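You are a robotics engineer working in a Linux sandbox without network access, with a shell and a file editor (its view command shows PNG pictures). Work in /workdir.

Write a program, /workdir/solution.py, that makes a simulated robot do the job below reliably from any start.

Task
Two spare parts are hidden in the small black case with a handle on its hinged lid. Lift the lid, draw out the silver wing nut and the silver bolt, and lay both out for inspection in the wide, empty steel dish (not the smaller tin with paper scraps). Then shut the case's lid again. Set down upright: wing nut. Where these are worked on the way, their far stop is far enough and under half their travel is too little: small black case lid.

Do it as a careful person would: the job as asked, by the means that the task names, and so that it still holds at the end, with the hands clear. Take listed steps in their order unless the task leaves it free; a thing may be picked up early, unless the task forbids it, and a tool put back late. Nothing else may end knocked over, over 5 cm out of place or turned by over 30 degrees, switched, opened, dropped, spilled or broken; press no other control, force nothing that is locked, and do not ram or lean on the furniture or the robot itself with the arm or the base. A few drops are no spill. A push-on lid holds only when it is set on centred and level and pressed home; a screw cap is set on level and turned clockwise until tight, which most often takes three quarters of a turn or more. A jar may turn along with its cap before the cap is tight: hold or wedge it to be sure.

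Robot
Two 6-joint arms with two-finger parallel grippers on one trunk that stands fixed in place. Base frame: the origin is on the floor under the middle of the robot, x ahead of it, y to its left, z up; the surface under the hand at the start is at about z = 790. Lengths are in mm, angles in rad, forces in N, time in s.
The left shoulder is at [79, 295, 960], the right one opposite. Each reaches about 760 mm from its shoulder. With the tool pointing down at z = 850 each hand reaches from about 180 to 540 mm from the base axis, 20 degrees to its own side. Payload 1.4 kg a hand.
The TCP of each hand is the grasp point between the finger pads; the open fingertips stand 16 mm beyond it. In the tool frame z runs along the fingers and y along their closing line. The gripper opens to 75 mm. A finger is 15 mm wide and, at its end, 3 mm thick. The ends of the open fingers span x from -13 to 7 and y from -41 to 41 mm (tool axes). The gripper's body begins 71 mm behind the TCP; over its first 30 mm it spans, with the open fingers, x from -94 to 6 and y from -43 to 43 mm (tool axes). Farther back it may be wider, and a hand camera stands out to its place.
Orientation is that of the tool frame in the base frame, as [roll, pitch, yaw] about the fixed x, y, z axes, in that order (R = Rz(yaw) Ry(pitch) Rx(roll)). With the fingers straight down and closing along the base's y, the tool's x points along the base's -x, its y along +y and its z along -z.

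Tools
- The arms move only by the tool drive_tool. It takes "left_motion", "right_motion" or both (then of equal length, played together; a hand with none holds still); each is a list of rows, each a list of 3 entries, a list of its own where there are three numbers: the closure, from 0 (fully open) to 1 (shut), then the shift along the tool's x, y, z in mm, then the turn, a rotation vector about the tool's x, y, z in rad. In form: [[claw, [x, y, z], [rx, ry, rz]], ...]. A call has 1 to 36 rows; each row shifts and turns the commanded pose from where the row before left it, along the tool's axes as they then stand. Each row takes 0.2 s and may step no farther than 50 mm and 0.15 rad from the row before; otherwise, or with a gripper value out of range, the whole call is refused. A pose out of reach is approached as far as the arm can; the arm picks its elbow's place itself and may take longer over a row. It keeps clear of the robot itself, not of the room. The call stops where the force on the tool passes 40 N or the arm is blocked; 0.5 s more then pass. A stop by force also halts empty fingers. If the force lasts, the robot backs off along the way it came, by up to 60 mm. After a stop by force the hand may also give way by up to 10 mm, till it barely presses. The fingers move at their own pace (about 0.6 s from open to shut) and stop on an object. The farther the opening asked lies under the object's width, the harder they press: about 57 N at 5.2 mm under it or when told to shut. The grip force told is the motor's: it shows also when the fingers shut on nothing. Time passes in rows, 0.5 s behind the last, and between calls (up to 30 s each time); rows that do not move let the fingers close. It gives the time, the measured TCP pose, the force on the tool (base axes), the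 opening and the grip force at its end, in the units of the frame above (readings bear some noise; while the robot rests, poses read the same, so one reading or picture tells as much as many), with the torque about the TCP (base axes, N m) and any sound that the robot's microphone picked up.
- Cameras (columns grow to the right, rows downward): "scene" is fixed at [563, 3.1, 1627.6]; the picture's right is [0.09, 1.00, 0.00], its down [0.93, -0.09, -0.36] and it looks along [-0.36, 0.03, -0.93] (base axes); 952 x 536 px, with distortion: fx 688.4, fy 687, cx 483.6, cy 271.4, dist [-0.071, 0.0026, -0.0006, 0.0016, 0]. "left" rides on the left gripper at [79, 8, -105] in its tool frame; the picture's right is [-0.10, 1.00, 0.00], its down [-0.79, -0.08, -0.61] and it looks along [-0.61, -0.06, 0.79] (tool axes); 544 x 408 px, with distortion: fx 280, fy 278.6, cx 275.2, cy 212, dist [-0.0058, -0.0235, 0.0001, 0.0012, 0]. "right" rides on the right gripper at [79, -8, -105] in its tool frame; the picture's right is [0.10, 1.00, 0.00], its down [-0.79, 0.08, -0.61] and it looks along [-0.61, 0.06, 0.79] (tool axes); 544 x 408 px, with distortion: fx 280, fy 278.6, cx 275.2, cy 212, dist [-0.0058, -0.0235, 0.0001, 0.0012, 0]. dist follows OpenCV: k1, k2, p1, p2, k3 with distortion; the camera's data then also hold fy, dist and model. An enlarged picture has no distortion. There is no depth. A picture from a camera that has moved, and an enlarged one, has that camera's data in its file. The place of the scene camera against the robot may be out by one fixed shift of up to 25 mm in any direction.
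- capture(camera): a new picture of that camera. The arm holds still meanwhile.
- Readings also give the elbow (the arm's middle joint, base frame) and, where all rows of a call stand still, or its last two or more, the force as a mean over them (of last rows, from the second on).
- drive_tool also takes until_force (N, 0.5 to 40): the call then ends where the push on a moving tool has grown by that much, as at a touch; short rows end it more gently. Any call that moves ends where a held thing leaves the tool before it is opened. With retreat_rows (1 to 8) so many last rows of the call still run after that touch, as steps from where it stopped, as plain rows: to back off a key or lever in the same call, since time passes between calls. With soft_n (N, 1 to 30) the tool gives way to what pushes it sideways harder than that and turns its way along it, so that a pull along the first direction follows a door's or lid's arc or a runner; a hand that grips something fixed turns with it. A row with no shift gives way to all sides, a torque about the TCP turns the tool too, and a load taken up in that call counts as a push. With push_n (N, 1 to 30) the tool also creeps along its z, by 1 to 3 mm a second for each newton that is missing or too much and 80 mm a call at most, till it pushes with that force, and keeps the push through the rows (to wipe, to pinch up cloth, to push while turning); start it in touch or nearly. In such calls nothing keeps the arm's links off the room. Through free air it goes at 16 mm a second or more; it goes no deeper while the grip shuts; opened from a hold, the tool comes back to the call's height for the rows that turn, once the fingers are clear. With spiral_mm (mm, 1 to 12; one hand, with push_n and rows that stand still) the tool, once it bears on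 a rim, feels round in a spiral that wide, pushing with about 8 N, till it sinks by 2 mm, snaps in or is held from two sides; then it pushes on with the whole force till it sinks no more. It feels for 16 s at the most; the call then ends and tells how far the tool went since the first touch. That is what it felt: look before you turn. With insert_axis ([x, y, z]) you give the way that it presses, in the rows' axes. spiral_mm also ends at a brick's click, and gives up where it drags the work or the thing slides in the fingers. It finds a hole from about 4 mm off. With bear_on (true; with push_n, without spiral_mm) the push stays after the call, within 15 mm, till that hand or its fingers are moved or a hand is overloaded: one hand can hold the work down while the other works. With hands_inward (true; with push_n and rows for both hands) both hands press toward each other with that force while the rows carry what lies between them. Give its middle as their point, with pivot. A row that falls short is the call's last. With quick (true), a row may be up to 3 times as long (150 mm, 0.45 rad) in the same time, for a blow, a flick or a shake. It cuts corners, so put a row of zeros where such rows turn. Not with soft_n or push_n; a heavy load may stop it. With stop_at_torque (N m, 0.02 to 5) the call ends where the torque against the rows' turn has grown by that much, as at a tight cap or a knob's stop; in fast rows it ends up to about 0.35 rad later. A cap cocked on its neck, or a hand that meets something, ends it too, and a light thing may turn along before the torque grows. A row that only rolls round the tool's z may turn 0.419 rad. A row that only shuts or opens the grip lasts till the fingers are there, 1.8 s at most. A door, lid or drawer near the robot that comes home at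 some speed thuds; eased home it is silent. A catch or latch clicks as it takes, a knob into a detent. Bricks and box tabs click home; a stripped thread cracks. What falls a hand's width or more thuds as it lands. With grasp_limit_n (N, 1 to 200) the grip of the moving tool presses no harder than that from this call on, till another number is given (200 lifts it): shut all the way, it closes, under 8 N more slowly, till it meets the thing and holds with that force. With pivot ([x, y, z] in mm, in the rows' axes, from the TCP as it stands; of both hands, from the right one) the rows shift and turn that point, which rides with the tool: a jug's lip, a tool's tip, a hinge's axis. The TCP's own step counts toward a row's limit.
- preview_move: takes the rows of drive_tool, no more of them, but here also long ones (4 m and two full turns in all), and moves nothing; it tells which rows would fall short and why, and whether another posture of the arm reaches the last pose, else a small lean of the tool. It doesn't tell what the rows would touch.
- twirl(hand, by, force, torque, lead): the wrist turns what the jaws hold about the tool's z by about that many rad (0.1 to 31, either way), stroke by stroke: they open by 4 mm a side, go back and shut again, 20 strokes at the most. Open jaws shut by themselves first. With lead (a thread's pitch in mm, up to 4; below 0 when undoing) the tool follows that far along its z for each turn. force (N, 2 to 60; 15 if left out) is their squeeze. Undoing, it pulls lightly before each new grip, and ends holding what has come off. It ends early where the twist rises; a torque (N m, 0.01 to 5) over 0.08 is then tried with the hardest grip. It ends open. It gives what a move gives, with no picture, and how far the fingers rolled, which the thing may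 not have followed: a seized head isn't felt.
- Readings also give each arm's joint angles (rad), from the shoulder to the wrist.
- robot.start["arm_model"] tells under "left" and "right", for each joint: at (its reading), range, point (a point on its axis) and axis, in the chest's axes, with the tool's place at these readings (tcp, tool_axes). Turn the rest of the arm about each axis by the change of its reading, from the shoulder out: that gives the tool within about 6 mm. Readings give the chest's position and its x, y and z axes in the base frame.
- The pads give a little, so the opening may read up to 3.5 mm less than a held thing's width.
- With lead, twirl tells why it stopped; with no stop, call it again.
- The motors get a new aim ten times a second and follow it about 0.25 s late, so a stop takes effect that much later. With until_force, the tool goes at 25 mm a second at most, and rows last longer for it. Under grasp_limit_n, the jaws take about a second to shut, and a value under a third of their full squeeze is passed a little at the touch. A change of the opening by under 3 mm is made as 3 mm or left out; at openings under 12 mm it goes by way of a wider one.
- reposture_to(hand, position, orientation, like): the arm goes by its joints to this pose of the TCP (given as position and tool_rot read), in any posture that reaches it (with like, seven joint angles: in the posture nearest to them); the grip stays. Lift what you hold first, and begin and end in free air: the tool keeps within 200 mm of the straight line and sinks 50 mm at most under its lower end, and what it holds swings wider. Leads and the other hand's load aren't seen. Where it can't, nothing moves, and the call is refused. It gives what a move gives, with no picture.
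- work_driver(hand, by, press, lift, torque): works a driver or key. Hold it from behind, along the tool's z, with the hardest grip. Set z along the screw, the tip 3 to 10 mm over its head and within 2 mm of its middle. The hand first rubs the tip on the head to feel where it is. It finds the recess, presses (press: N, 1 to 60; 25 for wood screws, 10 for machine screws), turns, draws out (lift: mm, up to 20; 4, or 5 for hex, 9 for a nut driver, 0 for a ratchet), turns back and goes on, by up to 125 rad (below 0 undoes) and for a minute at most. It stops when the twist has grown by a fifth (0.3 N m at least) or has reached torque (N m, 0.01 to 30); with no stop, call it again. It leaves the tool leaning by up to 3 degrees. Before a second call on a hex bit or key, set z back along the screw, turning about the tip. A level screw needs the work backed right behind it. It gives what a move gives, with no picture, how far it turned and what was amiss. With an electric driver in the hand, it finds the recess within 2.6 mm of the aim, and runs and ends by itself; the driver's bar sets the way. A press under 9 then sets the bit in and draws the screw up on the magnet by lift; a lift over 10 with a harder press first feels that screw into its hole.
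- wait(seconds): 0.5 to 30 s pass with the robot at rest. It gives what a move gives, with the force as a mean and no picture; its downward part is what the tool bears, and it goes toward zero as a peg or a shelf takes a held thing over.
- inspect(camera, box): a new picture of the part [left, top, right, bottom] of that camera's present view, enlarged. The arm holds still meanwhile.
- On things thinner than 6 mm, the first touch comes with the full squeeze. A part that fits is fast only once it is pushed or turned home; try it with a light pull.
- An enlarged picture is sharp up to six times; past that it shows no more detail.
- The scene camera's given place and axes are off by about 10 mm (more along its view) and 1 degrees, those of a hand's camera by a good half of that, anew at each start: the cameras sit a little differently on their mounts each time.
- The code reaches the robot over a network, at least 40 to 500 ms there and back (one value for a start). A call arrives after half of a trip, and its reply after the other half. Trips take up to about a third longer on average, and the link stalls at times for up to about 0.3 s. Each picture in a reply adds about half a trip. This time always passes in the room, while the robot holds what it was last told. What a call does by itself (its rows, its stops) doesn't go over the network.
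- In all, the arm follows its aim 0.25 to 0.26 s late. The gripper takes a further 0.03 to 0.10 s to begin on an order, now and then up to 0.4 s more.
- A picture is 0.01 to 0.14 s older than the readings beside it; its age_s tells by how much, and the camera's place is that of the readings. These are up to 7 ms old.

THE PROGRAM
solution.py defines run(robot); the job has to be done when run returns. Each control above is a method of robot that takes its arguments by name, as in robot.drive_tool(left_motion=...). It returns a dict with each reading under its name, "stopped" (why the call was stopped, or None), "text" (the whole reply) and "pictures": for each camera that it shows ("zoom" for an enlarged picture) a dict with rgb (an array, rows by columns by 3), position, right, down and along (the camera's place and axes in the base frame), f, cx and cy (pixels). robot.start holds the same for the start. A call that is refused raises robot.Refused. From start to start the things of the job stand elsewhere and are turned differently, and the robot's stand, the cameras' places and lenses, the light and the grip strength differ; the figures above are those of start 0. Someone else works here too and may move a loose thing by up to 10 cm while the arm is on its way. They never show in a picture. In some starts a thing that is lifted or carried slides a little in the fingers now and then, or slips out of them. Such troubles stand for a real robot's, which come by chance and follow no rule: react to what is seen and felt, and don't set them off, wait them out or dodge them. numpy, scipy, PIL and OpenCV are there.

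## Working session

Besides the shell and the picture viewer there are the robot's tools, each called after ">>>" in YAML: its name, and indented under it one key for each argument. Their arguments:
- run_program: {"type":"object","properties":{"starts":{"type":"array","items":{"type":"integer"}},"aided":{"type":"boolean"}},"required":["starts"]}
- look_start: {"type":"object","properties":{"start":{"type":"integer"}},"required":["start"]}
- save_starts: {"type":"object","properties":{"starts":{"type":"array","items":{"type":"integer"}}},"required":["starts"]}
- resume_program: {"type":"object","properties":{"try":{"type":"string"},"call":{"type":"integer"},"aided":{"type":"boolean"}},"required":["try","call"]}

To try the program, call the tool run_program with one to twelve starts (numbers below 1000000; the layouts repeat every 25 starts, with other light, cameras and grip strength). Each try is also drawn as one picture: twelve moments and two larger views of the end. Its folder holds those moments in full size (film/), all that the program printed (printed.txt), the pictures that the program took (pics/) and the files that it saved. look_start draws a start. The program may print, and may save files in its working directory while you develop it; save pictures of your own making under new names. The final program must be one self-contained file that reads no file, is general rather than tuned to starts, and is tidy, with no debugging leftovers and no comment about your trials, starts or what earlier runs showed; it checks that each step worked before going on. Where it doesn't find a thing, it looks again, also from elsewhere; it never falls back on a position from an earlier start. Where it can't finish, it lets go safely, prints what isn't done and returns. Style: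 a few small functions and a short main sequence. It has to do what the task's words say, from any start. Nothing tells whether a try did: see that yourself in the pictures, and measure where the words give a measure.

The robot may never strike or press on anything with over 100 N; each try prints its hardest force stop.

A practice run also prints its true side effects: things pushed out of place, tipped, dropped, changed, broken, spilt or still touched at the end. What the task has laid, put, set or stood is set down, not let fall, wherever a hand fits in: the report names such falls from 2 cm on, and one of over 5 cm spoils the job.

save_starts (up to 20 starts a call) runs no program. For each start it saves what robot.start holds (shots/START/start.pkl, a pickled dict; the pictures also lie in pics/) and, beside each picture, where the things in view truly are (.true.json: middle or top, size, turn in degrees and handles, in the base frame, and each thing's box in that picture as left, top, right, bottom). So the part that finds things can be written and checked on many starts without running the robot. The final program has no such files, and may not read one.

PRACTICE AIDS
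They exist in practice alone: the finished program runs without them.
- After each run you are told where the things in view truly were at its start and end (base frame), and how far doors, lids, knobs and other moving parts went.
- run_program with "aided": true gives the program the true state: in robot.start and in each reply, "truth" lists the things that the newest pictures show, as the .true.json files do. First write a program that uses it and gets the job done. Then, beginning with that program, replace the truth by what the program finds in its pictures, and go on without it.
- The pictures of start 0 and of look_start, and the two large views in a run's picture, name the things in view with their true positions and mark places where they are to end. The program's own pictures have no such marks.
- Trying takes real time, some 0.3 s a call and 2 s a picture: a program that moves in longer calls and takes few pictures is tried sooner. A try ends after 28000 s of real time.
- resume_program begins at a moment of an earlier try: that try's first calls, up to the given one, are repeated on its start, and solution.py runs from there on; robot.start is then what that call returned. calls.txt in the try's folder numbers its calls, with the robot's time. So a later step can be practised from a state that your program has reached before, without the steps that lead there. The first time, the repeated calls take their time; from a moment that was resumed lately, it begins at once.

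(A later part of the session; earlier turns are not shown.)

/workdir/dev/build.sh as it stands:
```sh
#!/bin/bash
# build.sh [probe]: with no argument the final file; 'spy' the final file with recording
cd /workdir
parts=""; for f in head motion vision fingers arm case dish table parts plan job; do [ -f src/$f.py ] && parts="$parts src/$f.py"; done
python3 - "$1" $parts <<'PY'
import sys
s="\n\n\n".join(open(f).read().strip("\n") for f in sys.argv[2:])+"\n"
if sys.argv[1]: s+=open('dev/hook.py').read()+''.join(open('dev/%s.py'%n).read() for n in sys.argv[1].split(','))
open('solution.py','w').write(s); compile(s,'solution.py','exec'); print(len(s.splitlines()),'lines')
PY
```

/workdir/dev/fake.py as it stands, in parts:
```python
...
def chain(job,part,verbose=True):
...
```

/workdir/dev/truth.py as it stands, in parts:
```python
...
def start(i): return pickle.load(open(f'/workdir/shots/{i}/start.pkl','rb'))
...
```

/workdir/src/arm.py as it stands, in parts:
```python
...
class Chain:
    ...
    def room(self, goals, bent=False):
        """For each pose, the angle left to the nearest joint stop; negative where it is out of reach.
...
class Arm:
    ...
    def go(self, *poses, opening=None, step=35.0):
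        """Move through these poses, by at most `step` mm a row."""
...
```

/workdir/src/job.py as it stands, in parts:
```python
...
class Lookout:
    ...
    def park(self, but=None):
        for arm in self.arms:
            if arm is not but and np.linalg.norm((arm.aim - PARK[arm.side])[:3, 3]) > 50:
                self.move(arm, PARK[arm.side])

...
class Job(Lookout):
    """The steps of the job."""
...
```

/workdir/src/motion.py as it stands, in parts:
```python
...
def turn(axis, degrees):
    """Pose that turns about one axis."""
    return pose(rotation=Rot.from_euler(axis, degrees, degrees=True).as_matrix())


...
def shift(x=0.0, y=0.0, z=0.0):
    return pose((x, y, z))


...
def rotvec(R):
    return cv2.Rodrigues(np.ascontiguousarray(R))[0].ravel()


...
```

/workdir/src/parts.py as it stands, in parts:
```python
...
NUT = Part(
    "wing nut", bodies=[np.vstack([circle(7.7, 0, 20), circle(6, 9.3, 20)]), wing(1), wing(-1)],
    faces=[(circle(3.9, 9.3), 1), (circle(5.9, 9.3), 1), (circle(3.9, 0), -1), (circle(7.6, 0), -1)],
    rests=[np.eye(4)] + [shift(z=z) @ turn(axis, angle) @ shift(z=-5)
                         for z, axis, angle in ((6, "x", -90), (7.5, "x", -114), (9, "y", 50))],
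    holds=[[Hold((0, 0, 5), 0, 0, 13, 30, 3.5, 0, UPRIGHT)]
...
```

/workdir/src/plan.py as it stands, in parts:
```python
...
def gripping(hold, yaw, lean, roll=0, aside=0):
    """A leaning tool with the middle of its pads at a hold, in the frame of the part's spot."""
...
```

```bash
cd /workdir && grep -v "^  table" runs/036_start33/log.txt | cut -c1-220 | sed -n 1,200p
```

```text
DROPS 33 [('wing nut', [np.str_('travel'), 0.6332175131358729]), ('bolt', [np.str_('travel'), 0.3661121204739817])]
> survey  call 0
> locate wing nut call 3
> view_case  call 3
  case left 1.0 0 [11.7 24.9  3.1]
  case left 1.0 0 [1.3 0.9 0.6]
> raise_by_handle  call 7
  case left 0.99 0 [ 0.7 -0.3  1.2]
  case left 1.0 43 [ 4.4 -0.3 -1.9]
   lidtruth 80.5 [401.0, 100.0, 808.0]
> swing_by_edge  call 17
  case left 0.92 82 [-1.6 -1.3 -1.5]
   lidtruth 100.0 [401.0, 100.0, 808.0]
> view_case  call 22
  case left 0.98 101 [-2.2  1.5  1.9]
  part bolt case 32 None 0.51 [392.7  84.3 794.2] 92 0
  part bolt case 32 None 0.72 [393.7 104.3 794.9] 88 0
  part bolt case 14 None 0.81 [393.3 104.3 794.9] 86 0
  part wing nut case 32 None 0.83 [389.6  40.3 793.9] 86 0
  part wing nut case 32 None 0.47 [362.6 139.8 795.2] -137 1
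  part wing nut case 14 None 0.85 [389.7  40.3 794.1] -93 0
LOCATED wing nut ('case', array([ -1.9, -35. ,   4.1]), -93, 0) truth [  1. -35.  -4.] -90.0 0
grasp wing nut left (0, 0, 5) [175.9  15.  178.9] [ 293.1 -159. ] 0
> pick wing nut call 30
  case left 0.97 101 [ 4.5 -3.3 -0.5]
  part wing nut case 24 0 0.81 [417.8  55.8 794.9] -100 0
   truth [('bolt', [401.0, 130.0, 803.0], -90.0, 0, [794.0, 811.0]), ('wing nut', [425.0, 84.0, 804.0], -95.0, 0, [794.0, 813.0])]
Trouble: the wing nut has been moved.
> survey  call 34
grasp wing nut left (14, 0, 14) [165.9   4.9 178.8] [ 293.2 -159. ] 0
> view_case  call 36
  case left 0.97 101 [-3.5  4.8  0.4]
grasp wing nut left (14, 0, 14) [165.9   4.9 178.8] [ 293.2 -159. ] 0
> pick wing nut call 38
  case left 0.99 101 [ 2.9 -3.6  0.2]
  part wing nut case 24 0 0.82 [419.6  50.  793.9] -93 0
  part wing nut case 8 0 0.8 [420.3  51.1 793.4] -92 0
  touch 0.0 reading [ 1.2 -3.   1.7]
  part wing nut case 8 0 0.65 [420.2  53.6 793.4] -92 0
  miss -1.1 5.9
  grip 1.9
  lifted 1.9
   truth [('bolt', [401.0, 130.0, 803.0], -90.0, 0, [794.0, 811.0]), ('wing nut', [413.0, 90.0, 849.0], -85.0, 18, [834.0, 863.0])]
> place  call 57
DROPPED wing nut travel 0.63 [336.3 -75.9 869.6]
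   truth [('bolt', [401.0, 130.0, 803.0], -90.0, 0, [794.0, 811.0]), ('wing nut', [367.0, -11.0, 795.0], 138.0, 114, [786.0, 805.0])]
Trouble: dropped.
> survey  call 61
> locate wing nut call 63
> view_dish  call 64
  dish right 0.95 [12.4 18.2 -3.3]
  part wing nut table 42 None 0.58 [357.6 -32.3 790.9] 140 2
  part wing nut table 14 None 0.62 [357.1 -33.4 792.5] 140 2
LOCATED wing nut ('table', array([ -38.1, -104.4,    2.5]), 140, 2) truth [ -34. -111.  -13.] 138.0 114
grasp wing nut left (0, 0, 6) [180.   5.  -0.] [280. -60.] 1
> view_case  call 69
  case left 0.96 101 [-1.5 -0.2 -0.9]
grasp wing nut left (0, 0, 6) [180.   5.  -0.] [280. -60.] 1
> pick wing nut call 72
  part wing nut table 24 2 0.67 [362.3 -39.  791.8] 134 2
  part wing nut table 8 2 0.59 [364.2 -40.1 791. ] 133 2
  descent 17.4/21.9(3) 7.5/11.6(1) 5.0/10.1(2) 2.5/7.1(1) -0.0/5.2(2) -2.5/3.4(2) -5.0/0.1(3) -7.5/-0.1(4) -10.0/-0.5(4)
  touch -0.7 reading [ 0.3 -0.   0.5]
  part wing nut table 9 2 0.58 [364.3 -39.2 790.1] 135 2
  miss -0.4 0.6
  grip 11.9
  lifted 11.6
   truth [('bolt', [401.0, 130.0, 803.0], -90.0, 0, [794.0, 811.0]), ('wing nut', [363.0, -8.0, 846.0], 136.0, 110, [835.0, 857.0])]
> place  call 94
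  descent 14.3/17.7(2) 8.3/12.1(2) 5.7/9.1(2) 3.2/6.9(2) 0.7/4.0(2) -1.8/2.1(2) -4.3/1.0(3) -6.8/1.7(5)
  touched 1.7 [-1.5  1.2 -1.6] 10.0
  part wing nut table 18 None 0.58 [276.8 -61.1 790.7] 116 2
   truth [('bolt', [401.0, 130.0, 803.0], -90.0, 0, [794.0, 811.0]), ('wing nut', [279.0, -31.0, 795.0], 120.0, 114, [786.0, 805.0])]
grasp wing nut left (0, 0, 6) [180.   5.  -0.] [280. -60.] 1
> pick wing nut call 109
  part wing nut table 24 2 0.62 [276.9 -62.2 789. ] 115 2
  part wing nut table 8 2 0.67 [277.2 -62.1 790.4] 117 2
  descent 17.9/20.3(1) 9.5/14.5(1) 4.5/8.9(2) 2.0/6.2(2) -0.5/3.8(2) -3.0/1.2(3) -5.5/1.2(3) -8.0/1.1(4)
  touch 0.9 reading [-0.5 -0.  -1.1]
  part wing nut table 9 2 0.66 [278.1 -60.1 791.4] 117 2
  miss -1.8 1.7
  grip 11.9
  lifted 11.9
   truth [('bolt', [401.0, 130.0, 803.0], -90.0, 0, [794.0, 811.0]), ('wing nut', [274.0, -28.0, 846.0], 123.0, 112, [836.0, 857.0])]
> place  call 132
  descent 13.9/17.7(2) 7.9/11.3(1) 5.4/9.3(1) 2.9/6.0(2) 0.4/3.9(1) -2.1/2.2(2) -4.6/0.5(3) -7.1/0.4(4) -9.6/0.3(4)
  touched 0.3 [ 0.2  0.1 -0.3] 11.6
  part wing nut table 18 None 0.56 [278.1 -59.5 790.6] 122 2
   truth [('bolt', [401.0, 130.0, 803.0], -90.0, 0, [794.0, 811.0]), ('wing nut', [280.0, -30.0, 795.0], 126.0, 114, [786.0, 805.0])]
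grasp wing nut left (0, 0, 6) [180.   5.  -0.] [280. -60.] 1
> pick wing nut call 148
  part wing nut table 24 2 0.59 [277.7 -60.1 789.6] 120 2
  part wing nut table 8 2 0.68 [277.3 -60.2 790.4] 122 2
  descent 16.0/20.8(2) 7.2/11.1(2) 4.7/7.3(0) 2.2/4.3(1) -0.3/3.6(2) -2.8/1.3(3) -5.3/1.2(3) -7.8/1.1(5)
  touch 1.0 reading [-0.9 -0.2 -1. ]
  part wing nut table 9 2 0.64 [277.2 -59.3 791.6] 122 2
  miss -1.7 0.6
  grip 11.9
  lifted 11.9
   truth [('bolt', [401.0, 130.0, 803.0], -90.0, 0, [794.0, 811.0]), ('wing nut', [275.0, -26.0, 847.0], 131.0, 109, [838.0, 857.0])]
> place  call 167
  descent 14.9/18.0(2) 8.9/12.9(2) 5.5/9.6(2) 3.0/5.2(2) 0.5/2.1(1) -2.0/-0.2(1) -4.5/-0.4(1) -7.0/-0.5(3) -9.5/-0.6(4)
  touched -0.6 [0.8 0.1 0.5] 11.9
  part wing nut table 18 None 0.58 [279.2 -60.  790.6] 126 2
   truth [('bolt', [401.0, 130.0, 803.0], -90.0, 0, [794.0, 811.0]), ('wing nut', [280.0, -31.0, 795.0], 129.0, 114, [786.0, 805.0])]
grasp wing nut left (0, 0, 6) [180.   5.  -0.] [280. -60.] 1
> pick wing nut call 183
  part wing nut table 24 2 0.61 [279.1 -59.1 792.7] 127 2
  part wing nut table 8 2 0.63 [278.9 -59.7 791.7] 126 2
  descent 14.4/17.8(1) 8.4/12.9(2) 5.0/9.6(2) 2.5/6.7(1) 0.0/3.8(1) -2.5/0.9(2) -5.0/-0.4(3) -7.5/-0.5(5) -10.0/-0.6(5)
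  touch -0.7 reading [-0.  -0.1  0.6]
  part wing nut table 9 2 0.64 [278.5 -59.8 790.9] 126 2
  miss -0.1 -0.4
  grip 11.9
  lifted 11.6
   truth [('bolt', [401.0, 130.0, 803.0], -90.0, 0, [794.0, 811.0]), ('wing nut', [276.0, -26.0, 847.0], 130.0, 112, [836.0, 857.0])]
> place  call 203
  descent 14.6/16.9(2) 8.6/11.4(2) 6.1/8.8(1) 3.6/6.5(3) 1.1/4.0(2) -1.4/0.7(2) -3.9/0.6(2) -6.4/0.4(3)
  touched 0.4 [ 0.2 -0.3 -0.4] 11.6
  part wing nut table 18 None 0.56 [279.1 -60.2 789.4] 118 2
   truth [('bolt', [401.0, 130.0, 803.0], -90.0, 0, [794.0, 811.0]), ('wing nut', [282.0, -30.0, 795.0], 124.0, 114, [786.0, 805.0])]
grasp wing nut left (0, 0, 6) [180.   5.  -0.] [280. -60.] 1
> pick wing nut call 218
  part wing nut table 24 2 0.59 [279.6 -60.  790.3] 121 2
  part wing nut table 8 2 0.67 [279.7 -59.6 790.9] 121 2
  descent 20.2/22.7(1) 9.5/12.4(2) 6.6/10.2(2) 4.1/5.9(1) 1.6/2.9(0) -0.9/0.6(0) -3.4/0.5(3) -5.9/0.4(3)
  touch 0.4 reading [ 1.3  0.5 -0.5]
  part wing nut table 8 2 0.67 [280.5 -58.9 791.2] 120 2
  miss 1.1 0.5
  grip 12.4
  lifted 12.2
   truth [('bolt', [401.0, 130.0, 803.0], -90.0, 0, [794.0, 811.0]), ('wing nut', [280.0, -30.0, 846.0], 128.0, 112, [836.0, 855.0])]
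> place  call 238
  descent 15.6/17.5(2) 9.6/12.8(1) 6.3/7.9(1) 3.8/7.2(1) 1.3/4.1(3) -1.2/0.5(1) -3.7/-0.2(2) -6.2/-0.3(3)
  touched -0.3 [-0.5  0.2  0.3] 12.2
  part wing nut table 18 None 0.58 [276.8 -59.8 789.4] 112 2
   truth [('bolt', [401.0, 130.0, 803.0], -90.0, 0, [794.0, 811.0]), ('wing nut', [280.0, -28.0, 795.0], 118.0, 114, [786.0, 805.0])]
grasp wing nut left (0, 0, 6) [180.   5.  -0.] [280. -60.] 1
> pick wing nut call 253
  part wing nut table 24 2 0.64 [277.6 -61.  788.8] 113 2
  part wing nut table 8 2 0.68 [277.6 -59.6 790.3] 115 2
  descent 17.8/20.2(1) 9.6/11.8(1) 7.1/8.3(1) 4.6/5.8(2) 2.1/2.2(2) -0.4/1.2(2) -2.9/0.9(3) -5.4/0.9(3)
  touch 0.9 reading [ 0.7  0.  -1. ]
  part wing nut table 9 2 0.67 [279.  -58.1 791.5] 114 2
  miss 0.1 1.7
  grip 11.9
  lifted 11.9
   truth [('bolt', [401.0, 130.0, 803.0], -90.0, 0, [794.0, 811.0]), ('wing nut', [278.0, -30.0, 846.0], 119.0, 111, [836.0, 856.0])]
> place  call 272
  descent 16.2/18.3(1) 9.9/12.2(1) 7.2/9.6(2) 4.7/6.8(1) 2.2/4.5(1) -0.3/1.9(-0) -2.8/-0.3(2) -5.3/-0.4(4) -7.8/-0.6(4)
  touched -0.6 [0.2 0.1 0.6] 11.9
  part wing nut table 18 None 0.58 [278.7 -60.6 790.6] 120 2
   truth [('bolt', [401.0, 130.0, 803.0], -90.0, 0, [794.0, 811.0]), ('wing nut', [281.0, -31.0, 795.0], 124.0, 114, [786.0, 805.0])]
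grasp wing nut left (0, 0, 6) [180.   5.  -0.] [280. -60.] 1
> pick wing nut call 288
  part wing nut table 24 2 0.61 [278.2 -61.3 791.4] 121 2
  part wing nut table 8 2 0.68 [277.8 -61.1 791.1] 120 2
  descent 18.3/18.9(1) 11.4/14.3(2) 6.6/8.4(0) 4.1/7.3(1) 1.6/4.5(2) -0.9/2.5(2) -3.4/0.2(2) -5.9/0.1(5) -8.4/-0.0(4)
  touch -0.2 reading [0.1 0.  0. ]
  part wing nut table 8 2 0.65 [279.1 -60.5 791. ] 120 2
  miss 0.2 1.3
  grip 11.9
  lifted 11.9
   truth [('bolt', [401.0, 130.0, 803.0], -90.0, 0, [794.0, 811.0]), ('wing nut', [277.0, -29.0, 847.0], 123.0, 113, [836.0, 857.0])]
> place  call 310
  descent 16.7/17.9(2) 10.7/12.5(2) 7.7/9.5(2) 5.2/7.6(3) 2.7/4.8(2) 0.2/2.1(2) -2.3/0.2(3) -4.8/0.2(3) -7.3/0.1(4)
  touched 0.1 [ 0.6  0.1 -0.1] 11.9
  part wing nut table 18 None 0.57 [278.8 -60.9 789.5] 117 2
   truth [('bolt', [401.0, 130.0, 803.0], -90.0, 0, [794.0, 811.0]), ('wing nut', [280.0, -31.0, 795.0], 122.0, 114, [786.0, 805.0])]
grasp wing nut left (0, 0, 6) [180.   5.  -0.] [280. -60.] 1
> pick wing nut call 326
  part wing nut table 24 2 0.61 [278.4 -61.9 788.3] 116 2
  part wing nut table 8 2 0.69 [278.3 -62.2 789.6] 118 2
  descent 18.7/21.9(2) 8.9/11.2(2) 6.4/7.8(2) 3.9/5.2(1) 1.4/2.1(2) -1.1/1.9(2) -3.6/1.8(3) -6.1/1.7(4)
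  touch 1.7 reading [ 1.5 -0.1 -1.8]
  part wing nut table 10 2 0.63 [279.2 -59.8 791.5] 118 2
  miss 0.0 2.0
  grip 10.8
  lifted 10.8
   truth [('bolt', [401.0, 130.0, 803.0], -90.0, 0, [794.0, 811.0]), ('wing nut', [279.0, -34.0, 845.0], 135.0, 101, [835.0, 855.0])]
> place  call 347
  descent 15.6/17.7(1) 9.6/12.3(2) 6.8/8.5(2) 4.3/6.8(0) 1.8/4.6(2) -0.7/1.7(2) -3.2/0.6(4) -5.7/0.6(4)
  touched 0.6 [-0.2  0.2 -0.6] 10.5
  part wing nut table 18 None 0.58 [275.9 -57.7 790.5] 127 2
   truth [('bolt', [401.0, 130.0, 803.0], -90.0, 0, [794.0, 811.0]), ('wing nut', [277.0, -29.0, 795.0], 130.0, 114, [786.0, 805.0])]
grasp wing nut left (0, 0, 6) [180.   5.  -0.] [280. -60.] 1
> pick wing nut call 362
  part wing nut table 24 2 0.62 [275.4 -56.9 792.2] 128 2
  part wing nut table 8 2 0.62 [275.5 -57.2 791.1] 126 2
  descent 19.3/21.7(3) 9.6/10.6(1) 7.1/8.9(2) 4.6/7.0(3) 2.1/4.4(2) -0.4/2.0(2) -2.9/0.3(2) -5.4/0.2(3) -7.9/0.1(5)
  touch 0.0 reading [ 0.3 -0.3 -0.1]
  part wing nut table 8 2 0.66 [274.2 -57.7 791.1] 127 2
  miss -0.1 -1.1
  grip 12.2
  lifted 12.2
   truth [('bolt', [401.0, 130.0, 803.0], -90.0, 0, [794.0, 811.0]), ('wing nut', [275.0, -27.0, 845.0], 131.0, 114, [835.0, 855.0])]
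> place  call 385
  descent 15.7/18.1(2) 9.6/11.9(1) 7.1/9.3(1) 4.6/6.3(1) 2.1/3.6(1) -0.4/1.7(2) -2.9/0.3(3) -5.4/0.1(4) -7.9/0.1(5)
  touched 0.1 [-0.4  0.8 -0.1] 11.9
  part wing nut table 18 None 0.57 [278.6 -60.4 790.6] 118 2
```

```bash
cd /workdir && grep -v "^  table" runs/036_start33/log.txt | cut -c1-200 | sed -n 200,345p
```

```text
  part wing nut table 18 None 0.57 [278.6 -60.4 790.6] 118 2
   truth [('bolt', [401.0, 130.0, 803.0], -90.0, 0, [794.0, 811.0]), ('wing nut', [281.0, -30.0, 795.0], 121.0, 114, [786.0, 805.0])]
grasp wing nut left (0, 0, 6) [180.   5.  -0.] [280. -60.] 1
> pick wing nut call 401
  part wing nut table 24 2 0.63 [278.8 -60.7 789.2] 115 2
  part wing nut table 8 2 0.68 [279.7 -62.7 789.9] 117 2
  descent 21.4/22.5(0) 10.8/14.1(2) 6.2/8.5(1) 3.7/5.7(2) 1.2/4.9(2) -1.3/2.1(3) -3.8/2.0(4) -6.3/1.9(5)
  touch 1.7 reading [ 0.1 -0.1 -1.9]
  part wing nut table 10 2 0.65 [279.5 -59.8 791.8] 117 2
  miss -2.4 1.1
  grip 11.9
  lifted 10.5
   truth [('bolt', [401.0, 130.0, 803.0], -90.0, 0, [794.0, 811.0]), ('wing nut', [277.0, -28.0, 844.0], 130.0, 98, [835.0, 854.0])]
> place  call 424
  descent 15.7/17.9(1) 9.7/12.8(2) 6.4/9.2(1) 3.9/6.5(2) 1.4/3.2(1) -1.1/1.2(3) -3.6/1.0(4) -6.1/0.9(4)
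  touched 0.9 [-0.6  0.  -0.8] 10.3
  part wing nut table 18 None 0.58 [276.4 -58.6 790.7] 122 2
   truth [('bolt', [401.0, 130.0, 803.0], -90.0, 0, [794.0, 811.0]), ('wing nut', [277.0, -30.0, 795.0], 126.0, 114, [786.0, 805.0])]
grasp wing nut left (0, 0, 6) [180.   5.  -0.] [280. -60.] 1
> pick wing nut call 439
  part wing nut table 24 2 0.6 [275.2 -60.2 789. ] 120 2
  part wing nut table 8 2 0.68 [274.6 -60.3 790.2] 122 2
  descent 19.1/21.2(2) 9.9/11.7(2) 7.4/8.9(3) 4.9/6.6(2) 2.4/5.0(2) -0.1/2.5(1) -2.6/1.2(3) -5.1/1.1(4)
  touch 1.1 reading [ 0.6  0.1 -1.2]
  part wing nut table 9 2 0.65 [275.8 -58.8 791.4] 122 2
  miss 0.1 1.8
  grip 10.5
  lifted 10.5
   truth [('bolt', [401.0, 130.0, 803.0], -90.0, 0, [794.0, 811.0]), ('wing nut', [274.0, -27.0, 845.0], 126.0, 91, [837.0, 853.0])]
> place  call 462
  descent 15.3/17.5(1) 9.3/11.4(2) 6.8/8.4(1) 4.3/5.7(2) 1.8/2.9(1) -0.7/1.1(2) -3.2/1.0(3) -5.7/1.0(5)
  touched 1.0 [-0.6 -0.4 -0.9] 10.5
  part wing nut table 18 None 0.67 [281.4 -61.9 787.6] 120 1
   truth [('bolt', [401.0, 130.0, 803.0], -90.0, 0, [794.0, 811.0]), ('wing nut', [282.0, -30.0, 796.0], 123.0, 90, [790.0, 802.0])]
grasp wing nut left (0, 10, 6) [180.  32.  90.] [ 282.6 -202.6] 0
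> pick wing nut call 477
  part wing nut table 24 1 0.66 [278.3 -55.1 788.8] 117 1
  part wing nut table 8 1 0.59 [278.5 -57.9 790.6] 120 1
  descent 20.4/19.7(2) 12.7/14.2(2) 8.0/14.2(3) 5.5/14.1(1) 3.0/14.1(2) 0.5/14.0(1)
  touch 12 reading [ -7.1  -2.4 -12.1]
  part wing nut table 18 1 0.49 [258.  -65.8 802.5] 138 1
  miss -18.4 -0.1
   truth [('bolt', [401.0, 130.0, 803.0], -90.0, 0, [794.0, 811.0]), ('wing nut', [282.0, -30.0, 796.0], 123.0, 90, [790.0, 802.0])]
Trouble: the left arm does not reach [242. -74. 843.].
> survey  call 494
grasp wing nut right (0, 10, 6) [180.  32.  90.] [ 304.1 -214. ] 0
> view_dish  call 496
  dish right 0.96 [-0.9 -0.2  1.7]
grasp wing nut right (0, 10, 6) [180.  32.  90.] [ 304.6 -213.6] 0
> pick wing nut call 498
  part wing nut table 24 1 0.47 [270.1 -59.4 794.4] 126 1
  part wing nut table 8 1 0.6 [272.2 -56.4 791.8] 123 1
  descent 17.2/20.0(2) 9.2/13.5(2) 5.2/13.5(2) 2.7/13.4(2) 0.2/13.4(2) -2.3/13.4(2)
  touch 12 reading [ -5.6  -0.5 -12.3]
  part wing nut table 18 1 0.23 [254.5 -58.3 803.8] 99 1
  miss 0.7 0.4
  grip 0.0
   truth [('bolt', [401.0, 130.0, 803.0], -90.0, 0, [794.0, 811.0]), ('wing nut', [282.0, -30.0, 796.0], 123.0, 90, [790.0, 802.0])]
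Trouble: the fingers did not shut on the wing nut.
> survey  call 520
> locate wing nut call 522
> view_dish  call 523
   [call 524 LAG right [  8.8   7.5 -12.5] rot 0.4 at [ 295.5 -199.3  937.5] q [0.361, 0.086, 0.0, 1.904, 1.066, 1.557, 0.513]]
  dish right 0.93 [-2.   2.  -0.4]
  part wing nut table 42 None 0.56 [275.4 -55.9 790.5] 124 1
  part wing nut table 14 None 0.63 [275.1 -56.2 790.5] 125 1
LOCATED wing nut ('table', array([-120.1, -127.2,    0.5]), 125, 1) truth [-119. -130.  -12.] 123.0 90
grasp wing nut left (0, 10, 6) [180.  32.  90.] [ 282.8 -202.5] 0
> view_case  call 528
  case left 0.98 101 [ 1.5 -0.7  0.3]
grasp wing nut left (0, 10, 6) [180.  32.  90.] [ 282.8 -202.5] 0
> pick wing nut call 531
  part wing nut table 24 1 0.66 [274. -54. 791.] 120 1
  part wing nut table 8 1 0.64 [274.3 -57.9 792.5] 117 1
   [call 545 LAG left [ -1.7   8.2 -15.7] rot 0.7 at [258.3 -65.9 821.2] q [1.148, 0.609, 0.0, 1.676, 0.883, 2.126, 1.641]]
   [call 546 LAG left [ -1.7   7.9 -18.1] rot 0.7 at [258.3 -65.9 821.1] q [1.148, 0.609, 0.0, 1.677, 0.883, 2.126, 1.641]]
   [call 547 LAG left [ -1.7   7.6 -20.6] rot 0.6 at [258.3 -65.9 821.1] q [1.148, 0.609, 0.0, 1.677, 0.883, 2.126, 1.641]]
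   [call 548 LAG left [ -1.5   7.3 -22.7] rot 0.7 at [258.1 -65.9 820.7] q [1.15, 0.609, 0.0, 1.677, 0.881, 2.126, 1.641]]
  descent 8.6/22.0(1) -1.4/12.1(1) -4.0/11.7(1) -6.5/11.6(1) -9.0/11.6(1) -11.5/11.2(2)
  touch 10.9 reading [-5.9  0.4 -9.5]
  part wing nut table 18 1 0.44 [254.2 -65.3 803.3] 138 1
  miss -17.4 -1.0
   truth [('bolt', [401.0, 130.0, 803.0], -90.0, 0, [794.0, 811.0]), ('wing nut', [282.0, -30.0, 796.0], 123.0, 90, [790.0, 802.0])]
Trouble: the left arm does not reach [242. -76. 836.].
> survey  call 551
   [call 552 LAG left [  0.5   6.7 -19.8] rot 0.5 at [ 199.5  443.3 1009.8] q [-0.733, -0.056, 0.0, 1.754, 1.436, 1.567, -0.735]]
grasp wing nut right (0, 10, 6) [180.  32.  90.] [ 304.1 -214. ] 0
> view_dish  call 553
  dish right 0.98 [ 3.5 -2.1 -1.2]
grasp wing nut right (0, 10, 6) [180.  32.  90.] [ 304.6 -213.6] 0
> pick wing nut call 555
  part wing nut table 24 1 0.5 [268.4 -59.1 795.5] 126 1
  part wing nut table 8 1 0.59 [270.2 -56.9 793. ] 123 1
   [call 567 LAG right [  4.1   4.9 -16.7] rot 0.4 at [254.9 -67.  824.1] q [0.929, 0.134, 0.0, 2.433, 0.038, 1.747, 0.298]]
   [call 568 LAG right [  4.3   5.1 -21.2] rot 0.4 at [254.9 -67.  824.1] q [0.929, 0.134, 0.0, 2.433, 0.038, 1.747, 0.298]]
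   [call 569 LAG right [  4.6   5.4 -23.6] rot 0.4 at [254.8 -67.1 824. ] q [0.929, 0.134, 0.0, 2.433, 0.038, 1.747, 0.298]]
   [call 570 LAG right [  4.9   5.7 -26.1] rot 0.4 at [254.8 -67.1 824. ] q [0.929, 0.134, 0.0, 2.433, 0.038, 1.747, 0.298]]
   [call 571 LAG right [  5.3   6.1 -28.6] rot 0.4 at [254.8 -67.2 824. ] q [0.929, 0.134, 0.0, 2.433, 0.038, 1.747, 0.298]]
  descent 5.4/20.0(2) -2.7/14.0(3) -7.2/14.0(2) -9.7/13.9(2) -12.2/13.9(2) -14.7/13.9(2)
  touch 12 reading [ -7.   -0.2 -12.1]
  part wing nut table 18 1 0.24 [253.2 -58.3 805. ] 101 1
  miss -0.6 0.1
   [call 573 LAG right [  8.2  10.1 -20.5] rot 0.6 at [251.9 -71.2 843.5] q [0.929, 0.066, 0.0, 2.402, 0.152, 1.747, 0.297]]
   [call 574 LAG right [  8.2   9.9 -20.6] rot 0.6 at [251.9 -71.  843.6] q [0.929, 0.066, 0.0, 2.402, 0.152, 1.747, 0.297]]
  grip 0.0
   [call 575 LAG right [  8.2   9.9 -20.7] rot 0.6 at [251.9 -71.  843.7] q [0.929, 0.066, 0.0, 2.402, 0.152, 1.747, 0.297]]
   truth [('bolt', [401.0, 130.0, 803.0], -90.0, 0, [794.0, 811.0]), ('wing nut', [282.0, -30.0, 796.0], 123.0, 90, [790.0, 802.0])]
Trouble: the fingers did not shut on the wing nut.
   [call 576 LAG right [  6.5   8.4 -20.5] rot 0.5 at [253.6 -69.5 888.1] q [0.927, -0.03, 0.0, 2.293, 0.353, 1.745, 0.295]]
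> survey  call 576
   [call 577 LAG right [  5.9   5.1 -25.6] rot 0.4 at [ 194.1 -455.1 1015.6] q [-0.627, -0.134, 0.0, 1.822, 1.452, 1.564, -0.625]]
> locate wing nut call 578
> view_dish  call 579
   [call 580 LAG right [  7.9   8.5 -24.4] rot 0.6 at [ 296.8 -200.   949.4] q [0.44, 0.119, 0.0, 1.826, 1.121, 1.564, -0.017]]
  dish right 0.94 [-2.9 -0.5  1.1]
   [call 582 LAG right [  7.8   8.4 -24.9] rot 0.3 at [270.2 -62.4 949.9] q [0.857, 0.337, 0.0, 1.546, 1.168, 1.571, 0.005]]
  part wing nut table 42 None 0.53 [276.6 -54.1 790. ] 128 1
  part wing nut table 14 None 0.6 [276.5 -54.5 789.9] 126 1
LOCATED wing nut ('table', array([-118.6, -125.6,   -0.1]), 126, 1) truth [-119. -130.  -12.] 123.0 90
grasp wing nut left (0, 10, 6) [180.  32.  90.] [ 283.  -201.9] 0
> view_case  call 584
   [call 585 LAG right [  7.1   6.4 -25.1] rot 0.5 at [ 192.9 -456.4 1015.1] q [-0.637, -0.143, 0.0, 1.827, 1.454, 1.574, -0.63]]
   [call 586 LAG left [  0.6   1.  -19.3] rot 0.9 at [394.5  95.  964.3] q [0.646, 0.293, 0.0, 1.583, 1.016, 1.756, -0.935]]
  case left 0.98 100 [-0.5  0.7  0.5]
grasp wing nut left (0, 10, 6) [180.  32.  90.] [ 283.  -201.9] 0
> pick wing nut call 587
   [call 588 LAG left [ -2.7   4.  -19. ] rot 0.6 at [264.5 -69.1 886.6] q [1.14, 0.599, 0.0, 1.417, 1.246, 2.124, 1.81]]
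  part wing nut table 24 1 0.63 [274.6 -54.3 789.9] 120 1
   [call 591 LAG left [ -1.3   6.3 -20.3] rot 0.4 at [259.1 -64.8 852.2] q [1.147, 0.578, 0.0, 1.592, 1.037, 2.128, 1.695]]
   [call 592 LAG left [ -1.9   7.1 -20.8] rot 0.6 at [259.5 -64.1 832.3] q [1.147, 0.599, 0.0, 1.642, 0.956, 2.128, 1.691]]
  part wing nut table 8 1 0.62 [276.  -57.8 790.8] 117 1
   [call 597 LAG left [ -2.3   6.7 -20. ] rot 0.7 at [261.7 -68.7 832.3] q [1.145, 0.599, 0.0, 1.642, 0.923, 2.129, 1.634]]
   [call 598 LAG left [ -2.    7.3 -21. ] rot 0.7 at [259.6 -66.6 820.8] q [1.148, 0.609, 0.0, 1.677, 0.88, 2.129, 1.634]]
   [call 599 LAG left [ -1.8   7.8 -24.6] rot 0.7 at [259.6 -66.5 820.9] q [1.148, 0.609, 0.0, 1.677, 0.88, 2.129, 1.634]]
   [call 600 LAG left [ -1.6   8.3 -27. ] rot 0.7 at [259.6 -66.5 820.8] q [1.148, 0.609, 0.0, 1.677, 0.88, 2.129, 1.634]]
   [call 601 LAG left [ -1.2   8.7 -29.5] rot 0.7 at [259.5 -66.4 820.8] q [1.148, 0.609, 0.0, 1.677, 0.88, 2.129, 1.634]]
   [call 602 LAG left [ -0.9   9.2 -31.9] rot 0.6 at [259.5 -66.4 820.7] q [1.148, 0.609, 0.0, 1.677, 0.88, 2.129, 1.634]]
  descent 4.5/24.5(2) -8.0/13.0(2) -11.5/13.1(2) -14.0/13.0(2) -16.5/13.0(2) -19.0/12.9(2)
  touch 12 reading [ -6.4  -0.2 -11.2]
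  part wing nut table 18 1 0.44 [255.8 -65.2 802.6] 138 1
  miss -17.3 -0.6
   [call 604 LAG left [  1.    4.2 -19.8] rot 0.9 at [257.6 -61.4 849.6] q [1.148, 0.565, 0.0, 1.623, 1.004, 2.129, 1.632]]
   truth [('bolt', [401.0, 130.0, 803.0], -90.0, 0, [794.0, 811.0]), ('wing nut', [282.0, -30.0, 796.0], 123.0, 90, [790.0, 802.0])]
Trouble: the left arm does not reach [245. -74. 825.].
   [call 605 LAG left [  0.5   5.6 -20.1] rot 1.0 at [258.1 -62.8 887.7] q [1.148, 0.527, 0.0, 1.524, 1.141, 2.129, 1.632]]
> survey  call 605
```

```bash
cd /workdir && ls runs/036_start33 | head -20; sed -n '484,496p;543,549p;565,572p' runs/036_start33/calls.txt | cut -c1-400
```

```text
calls.txt
film
film.png
finds.pkl
log.txt
pics
printed.txt
reads.pkl
shots.pkl
solution.py
484 572.4 s drive_tool
485 573.4 s drive_tool
486 574.4 s drive_tool
487 575.3 s drive_tool
488 576.3 s drive_tool
489 577.2 s drive_tool
490 578.2 s drive_tool
491 579.1 s drive_tool
492 579.4 s inspect
493 581.5 s drive_tool
494 582.6 s drive_tool
495 586.6 s drive_tool
496 586.8 s capture
543 663.4 s drive_tool
544 664.3 s drive_tool
545 665.3 s drive_tool
546 666.2 s drive_tool
547 667.2 s drive_tool
548 668.2 s drive_tool
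549 668.4 s inspect
565 696.5 s drive_tool
566 697.5 s drive_tool
567 698.4 s drive_tool
568 699.4 s drive_tool
569 700.4 s drive_tool
570 701.3 s drive_tool
571 702.2 s drive_tool
572 702.5 s inspect
```

```bash
cd /workdir && cat > dev/selfprobe.py <<'E'
def run(robot):
    job=Job(robot); arm=job.left
    job.park()
    goal=shift(278,-57,790)@turn('z',120)@gripping(NUT.holds[1][0],0,32)
    for yaw in (0,180):
        g=shift(278,-57,790)@turn('z',120)@gripping(NUT.holds[1][0],yaw,32); print(yaw,g[:3,3],g[:3,2],arm.chain.room(g))
        if arm.chain.room(g)[0]>0: goal=g
    def rows(path): return [[0,D[:3,3].tolist(),rotvec(D[:3,:3]).tolist()] for D in [inv(A)@B for A,B in zip(path,path[1:])]]
    hi=shift(z=60)@goal
    r=robot.preview_move(left_motion=rows([arm.aim,shift(z=60)@hi,hi,shift(z=30)@goal,shift(z=10)@goal])); print(r)
    arm.go(shift(z=60)@hi,hi)
    r=robot.preview_move(left_motion=rows([arm.aim,shift(z=30)@goal,shift(z=10)@goal])); print(r)
    r=robot.drive_tool(left_motion=rows([arm.aim,shift(z=30)@goal,shift(z=10)@goal])); print({k:v for k,v in r.items() if k not in('truth',)})
    r=robot.drive_tool(left_motion=rows([shift(z=10)@goal,shift(z=30)@goal,hi])); print(r['text'],hi[:3,3])
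    r=robot.reposture_to(hand='left',position=hi[:3,3].tolist(),orientation=Rot.from_matrix(hi[:3,:3]).as_euler('xyz').tolist(),like=r['left_joint angles']); print(r['text'])
    print(robot.start['arm_model'])
E
dev/build.sh selfprobe
```

```text
1612 lines
```

>>> run_program:
  starts: [33]
  aided: true

```text
start 33: the program ran to its end; ended at 14 s after 8 calls; force stops 0; side effects: none; picture: runs/037_start33/film.png
truly, at the start (base frame, mm): small black case lid middle [401.0, 100.0, 835.0], turned to -0.0 degrees (shut 0.0, open 100.0); screw dish top [320.0, -167.0, 804.0], turned 153.0 degrees; steel parts dish middle [320.0, -167.0, 811.0], turned 153.0 degrees; small black case middle [400.0, 100.0, 808.0], turned -90.0 degrees; short white plate middle [565.0, 330.0, 795.0], turned 1.0 degrees; batch card middle [565.0, 40.0, 791.0], turned -87.0 degrees; scrap tin middle [580.0, -250.0, 820.0], turned -90.0 degrees
truly, at the end (base frame, mm): small black case lid middle [401.0, 100.0, 835.0], turned to -0.0 degrees (shut 0.0, open 100.0); screw dish top [320.0, -167.0, 804.0], turned 153.0 degrees; steel parts dish middle [320.0, -167.0, 811.0], turned 153.0 degrees; small black case middle [400.0, 100.0, 808.0], turned -90.0 degrees; batch card middle [565.0, 40.0, 791.0], turned -87.0 degrees; scrap tin middle [580.0, -250.0, 820.0], turned -90.0 degrees; ink pad middle [710.0, -20.0, 798.0], turned -90.0 degrees
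truly, parts that move: small black case lid turns from 0 (shut) to 100 (open) degrees: -0 at the start, -0 to -0 on the way, -0 at the end
pening: 75.1
right_gripper_force: 0.0
right_joint angles: [-0.675, -0.136, 0.0, 1.916, 1.368, 1.583, -0.668]
right_elbow: [48.1, -290.0, 1222.0]
left joints allow a turn about the tool's z of: [2.269, -0.175]
chest position: [-0.1, 0.0, 960.1]
chest axes: [[1.0, 0.0, 0.0], [0.0, 1.0, 0.0], [0.0, 0.0, 1.0]] [262.4 -66.  867. ]
clock: 13.5
left_position: [261.3, -63.6, 858.9]
left_tool_rot: [3.116, 0.555, -2.632]
left_force: [-0.6, 0.1, -3.0]
left_moment: [-0.06, 0.04, -0.04]
left_opening: 75.1
left_gripper_force: 0.0
left_joint angles: [1.183, 0.688, 0.0, 1.393, 1.168, 2.117, 1.731]
left_elbow: [131.1, 125.9, 1163.9]
right_position: [198.1, -447.8, 989.7]
right_tool_rot: [-3.136, -0.012, 3.137]
right_force: [-1.9, 1.9, -2.2]
right_moment: [-0.05, 0.11, -0.04]
right_opening: 75.1
right_gripper_force: 0.2
right_joint angles: [-0.675, -0.136, 0.0, 1.916, 1.368, 1.583, -0.668]
right_elbow: [48.1, -290.0, 1222.0]
chest position: [-0.1, 0.0, 960.1]
chest axes: [[1.0, 0.0, 0.0], [0.0, 1.0, 0.0], [0.0, 0.0, 1.0]]
{'left': {'at': [0.22637, 0.17314, 0.0, 1.43571, 1.52891, 1.55998, 0.22742], 'range': [[-2.58309, 3.01942], [-1.53589, 2.05949], [0.0, 0.0], [0.03491, 3.05433], [-1.53589, 1.53589], [0.03491, 3.10669], [-2.05949, 2.05949]], 'point': [[60.0, 300.0, -40.9], [79.5, 295.5, 0.0], [79.5, 295.5, 0.0], [123.8, 285.3, 260.1], [364.6, 229.8, 310.7], [403.4, 220.9, 236.9], [364.9, 229.4, 201.4]], 'axis': [[0.0, 0.0, -1.0], [0.2244, 0.9745, 0.0], [0.0, 0.0, 0.0], [0.2244, 0.9745, 0.0], [0.2244, 0.9745, 0.0], [0.9745, -0.2244, 0.0039], [-0.0014, 0.0115, 0.9999]], 'slides': [False, False, False, False, False, False, False], 'tcp': [321.1, 227.8, 70.4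], 'tool_axes': [[-1.0, -0.0012, -0.0014], [-0.0012, 0.9999, -0.0115], [0.0014, -0.0115, -0.9999]]}, 'right': {'at': [0.74875, 0.25272, 0.0, 1.47463, 1.41302, 1.56364, 0.74473], 'range': [[-2.58309, 3.01942], [-1.53589, 2.05949], [0.0, 0.0], [0.03491, 3.05433], [-1.53589, 1.53589], [0.03491, 3.10669], [-2.05949, 2.05949]], 'point': [[60.0, -300.0, -40.9], [74.6, -286.4, 0.0], [74.6, -286.4, 0.0], [123.0, -241.4, 255.6], [307.1, -70.3, 276.6], [336.1, -43.4, 202.7], [307.1, -70.1, 167.3]], 'axis': [[0.0, 0.0, 1.0], [-0.6807, 0.7325, 0.0], [0.0, 0.0, 0.0], [-0.6807, 0.7325, 0.0], [-0.6807, 0.7325, 0.0], [-0.7325, -0.6807, -0.0011], [-0.004, 0.006, -1.0]], 'slides': [False, False, False, False, False, False, False], 'tcp': [262.5, -69.5, 36.5], 'tool_axes': [[-1.0, -0.004, 0.004], [-0.004, 1.0, 0.006], [-0.004, 0.006, -1.0]]}}
```

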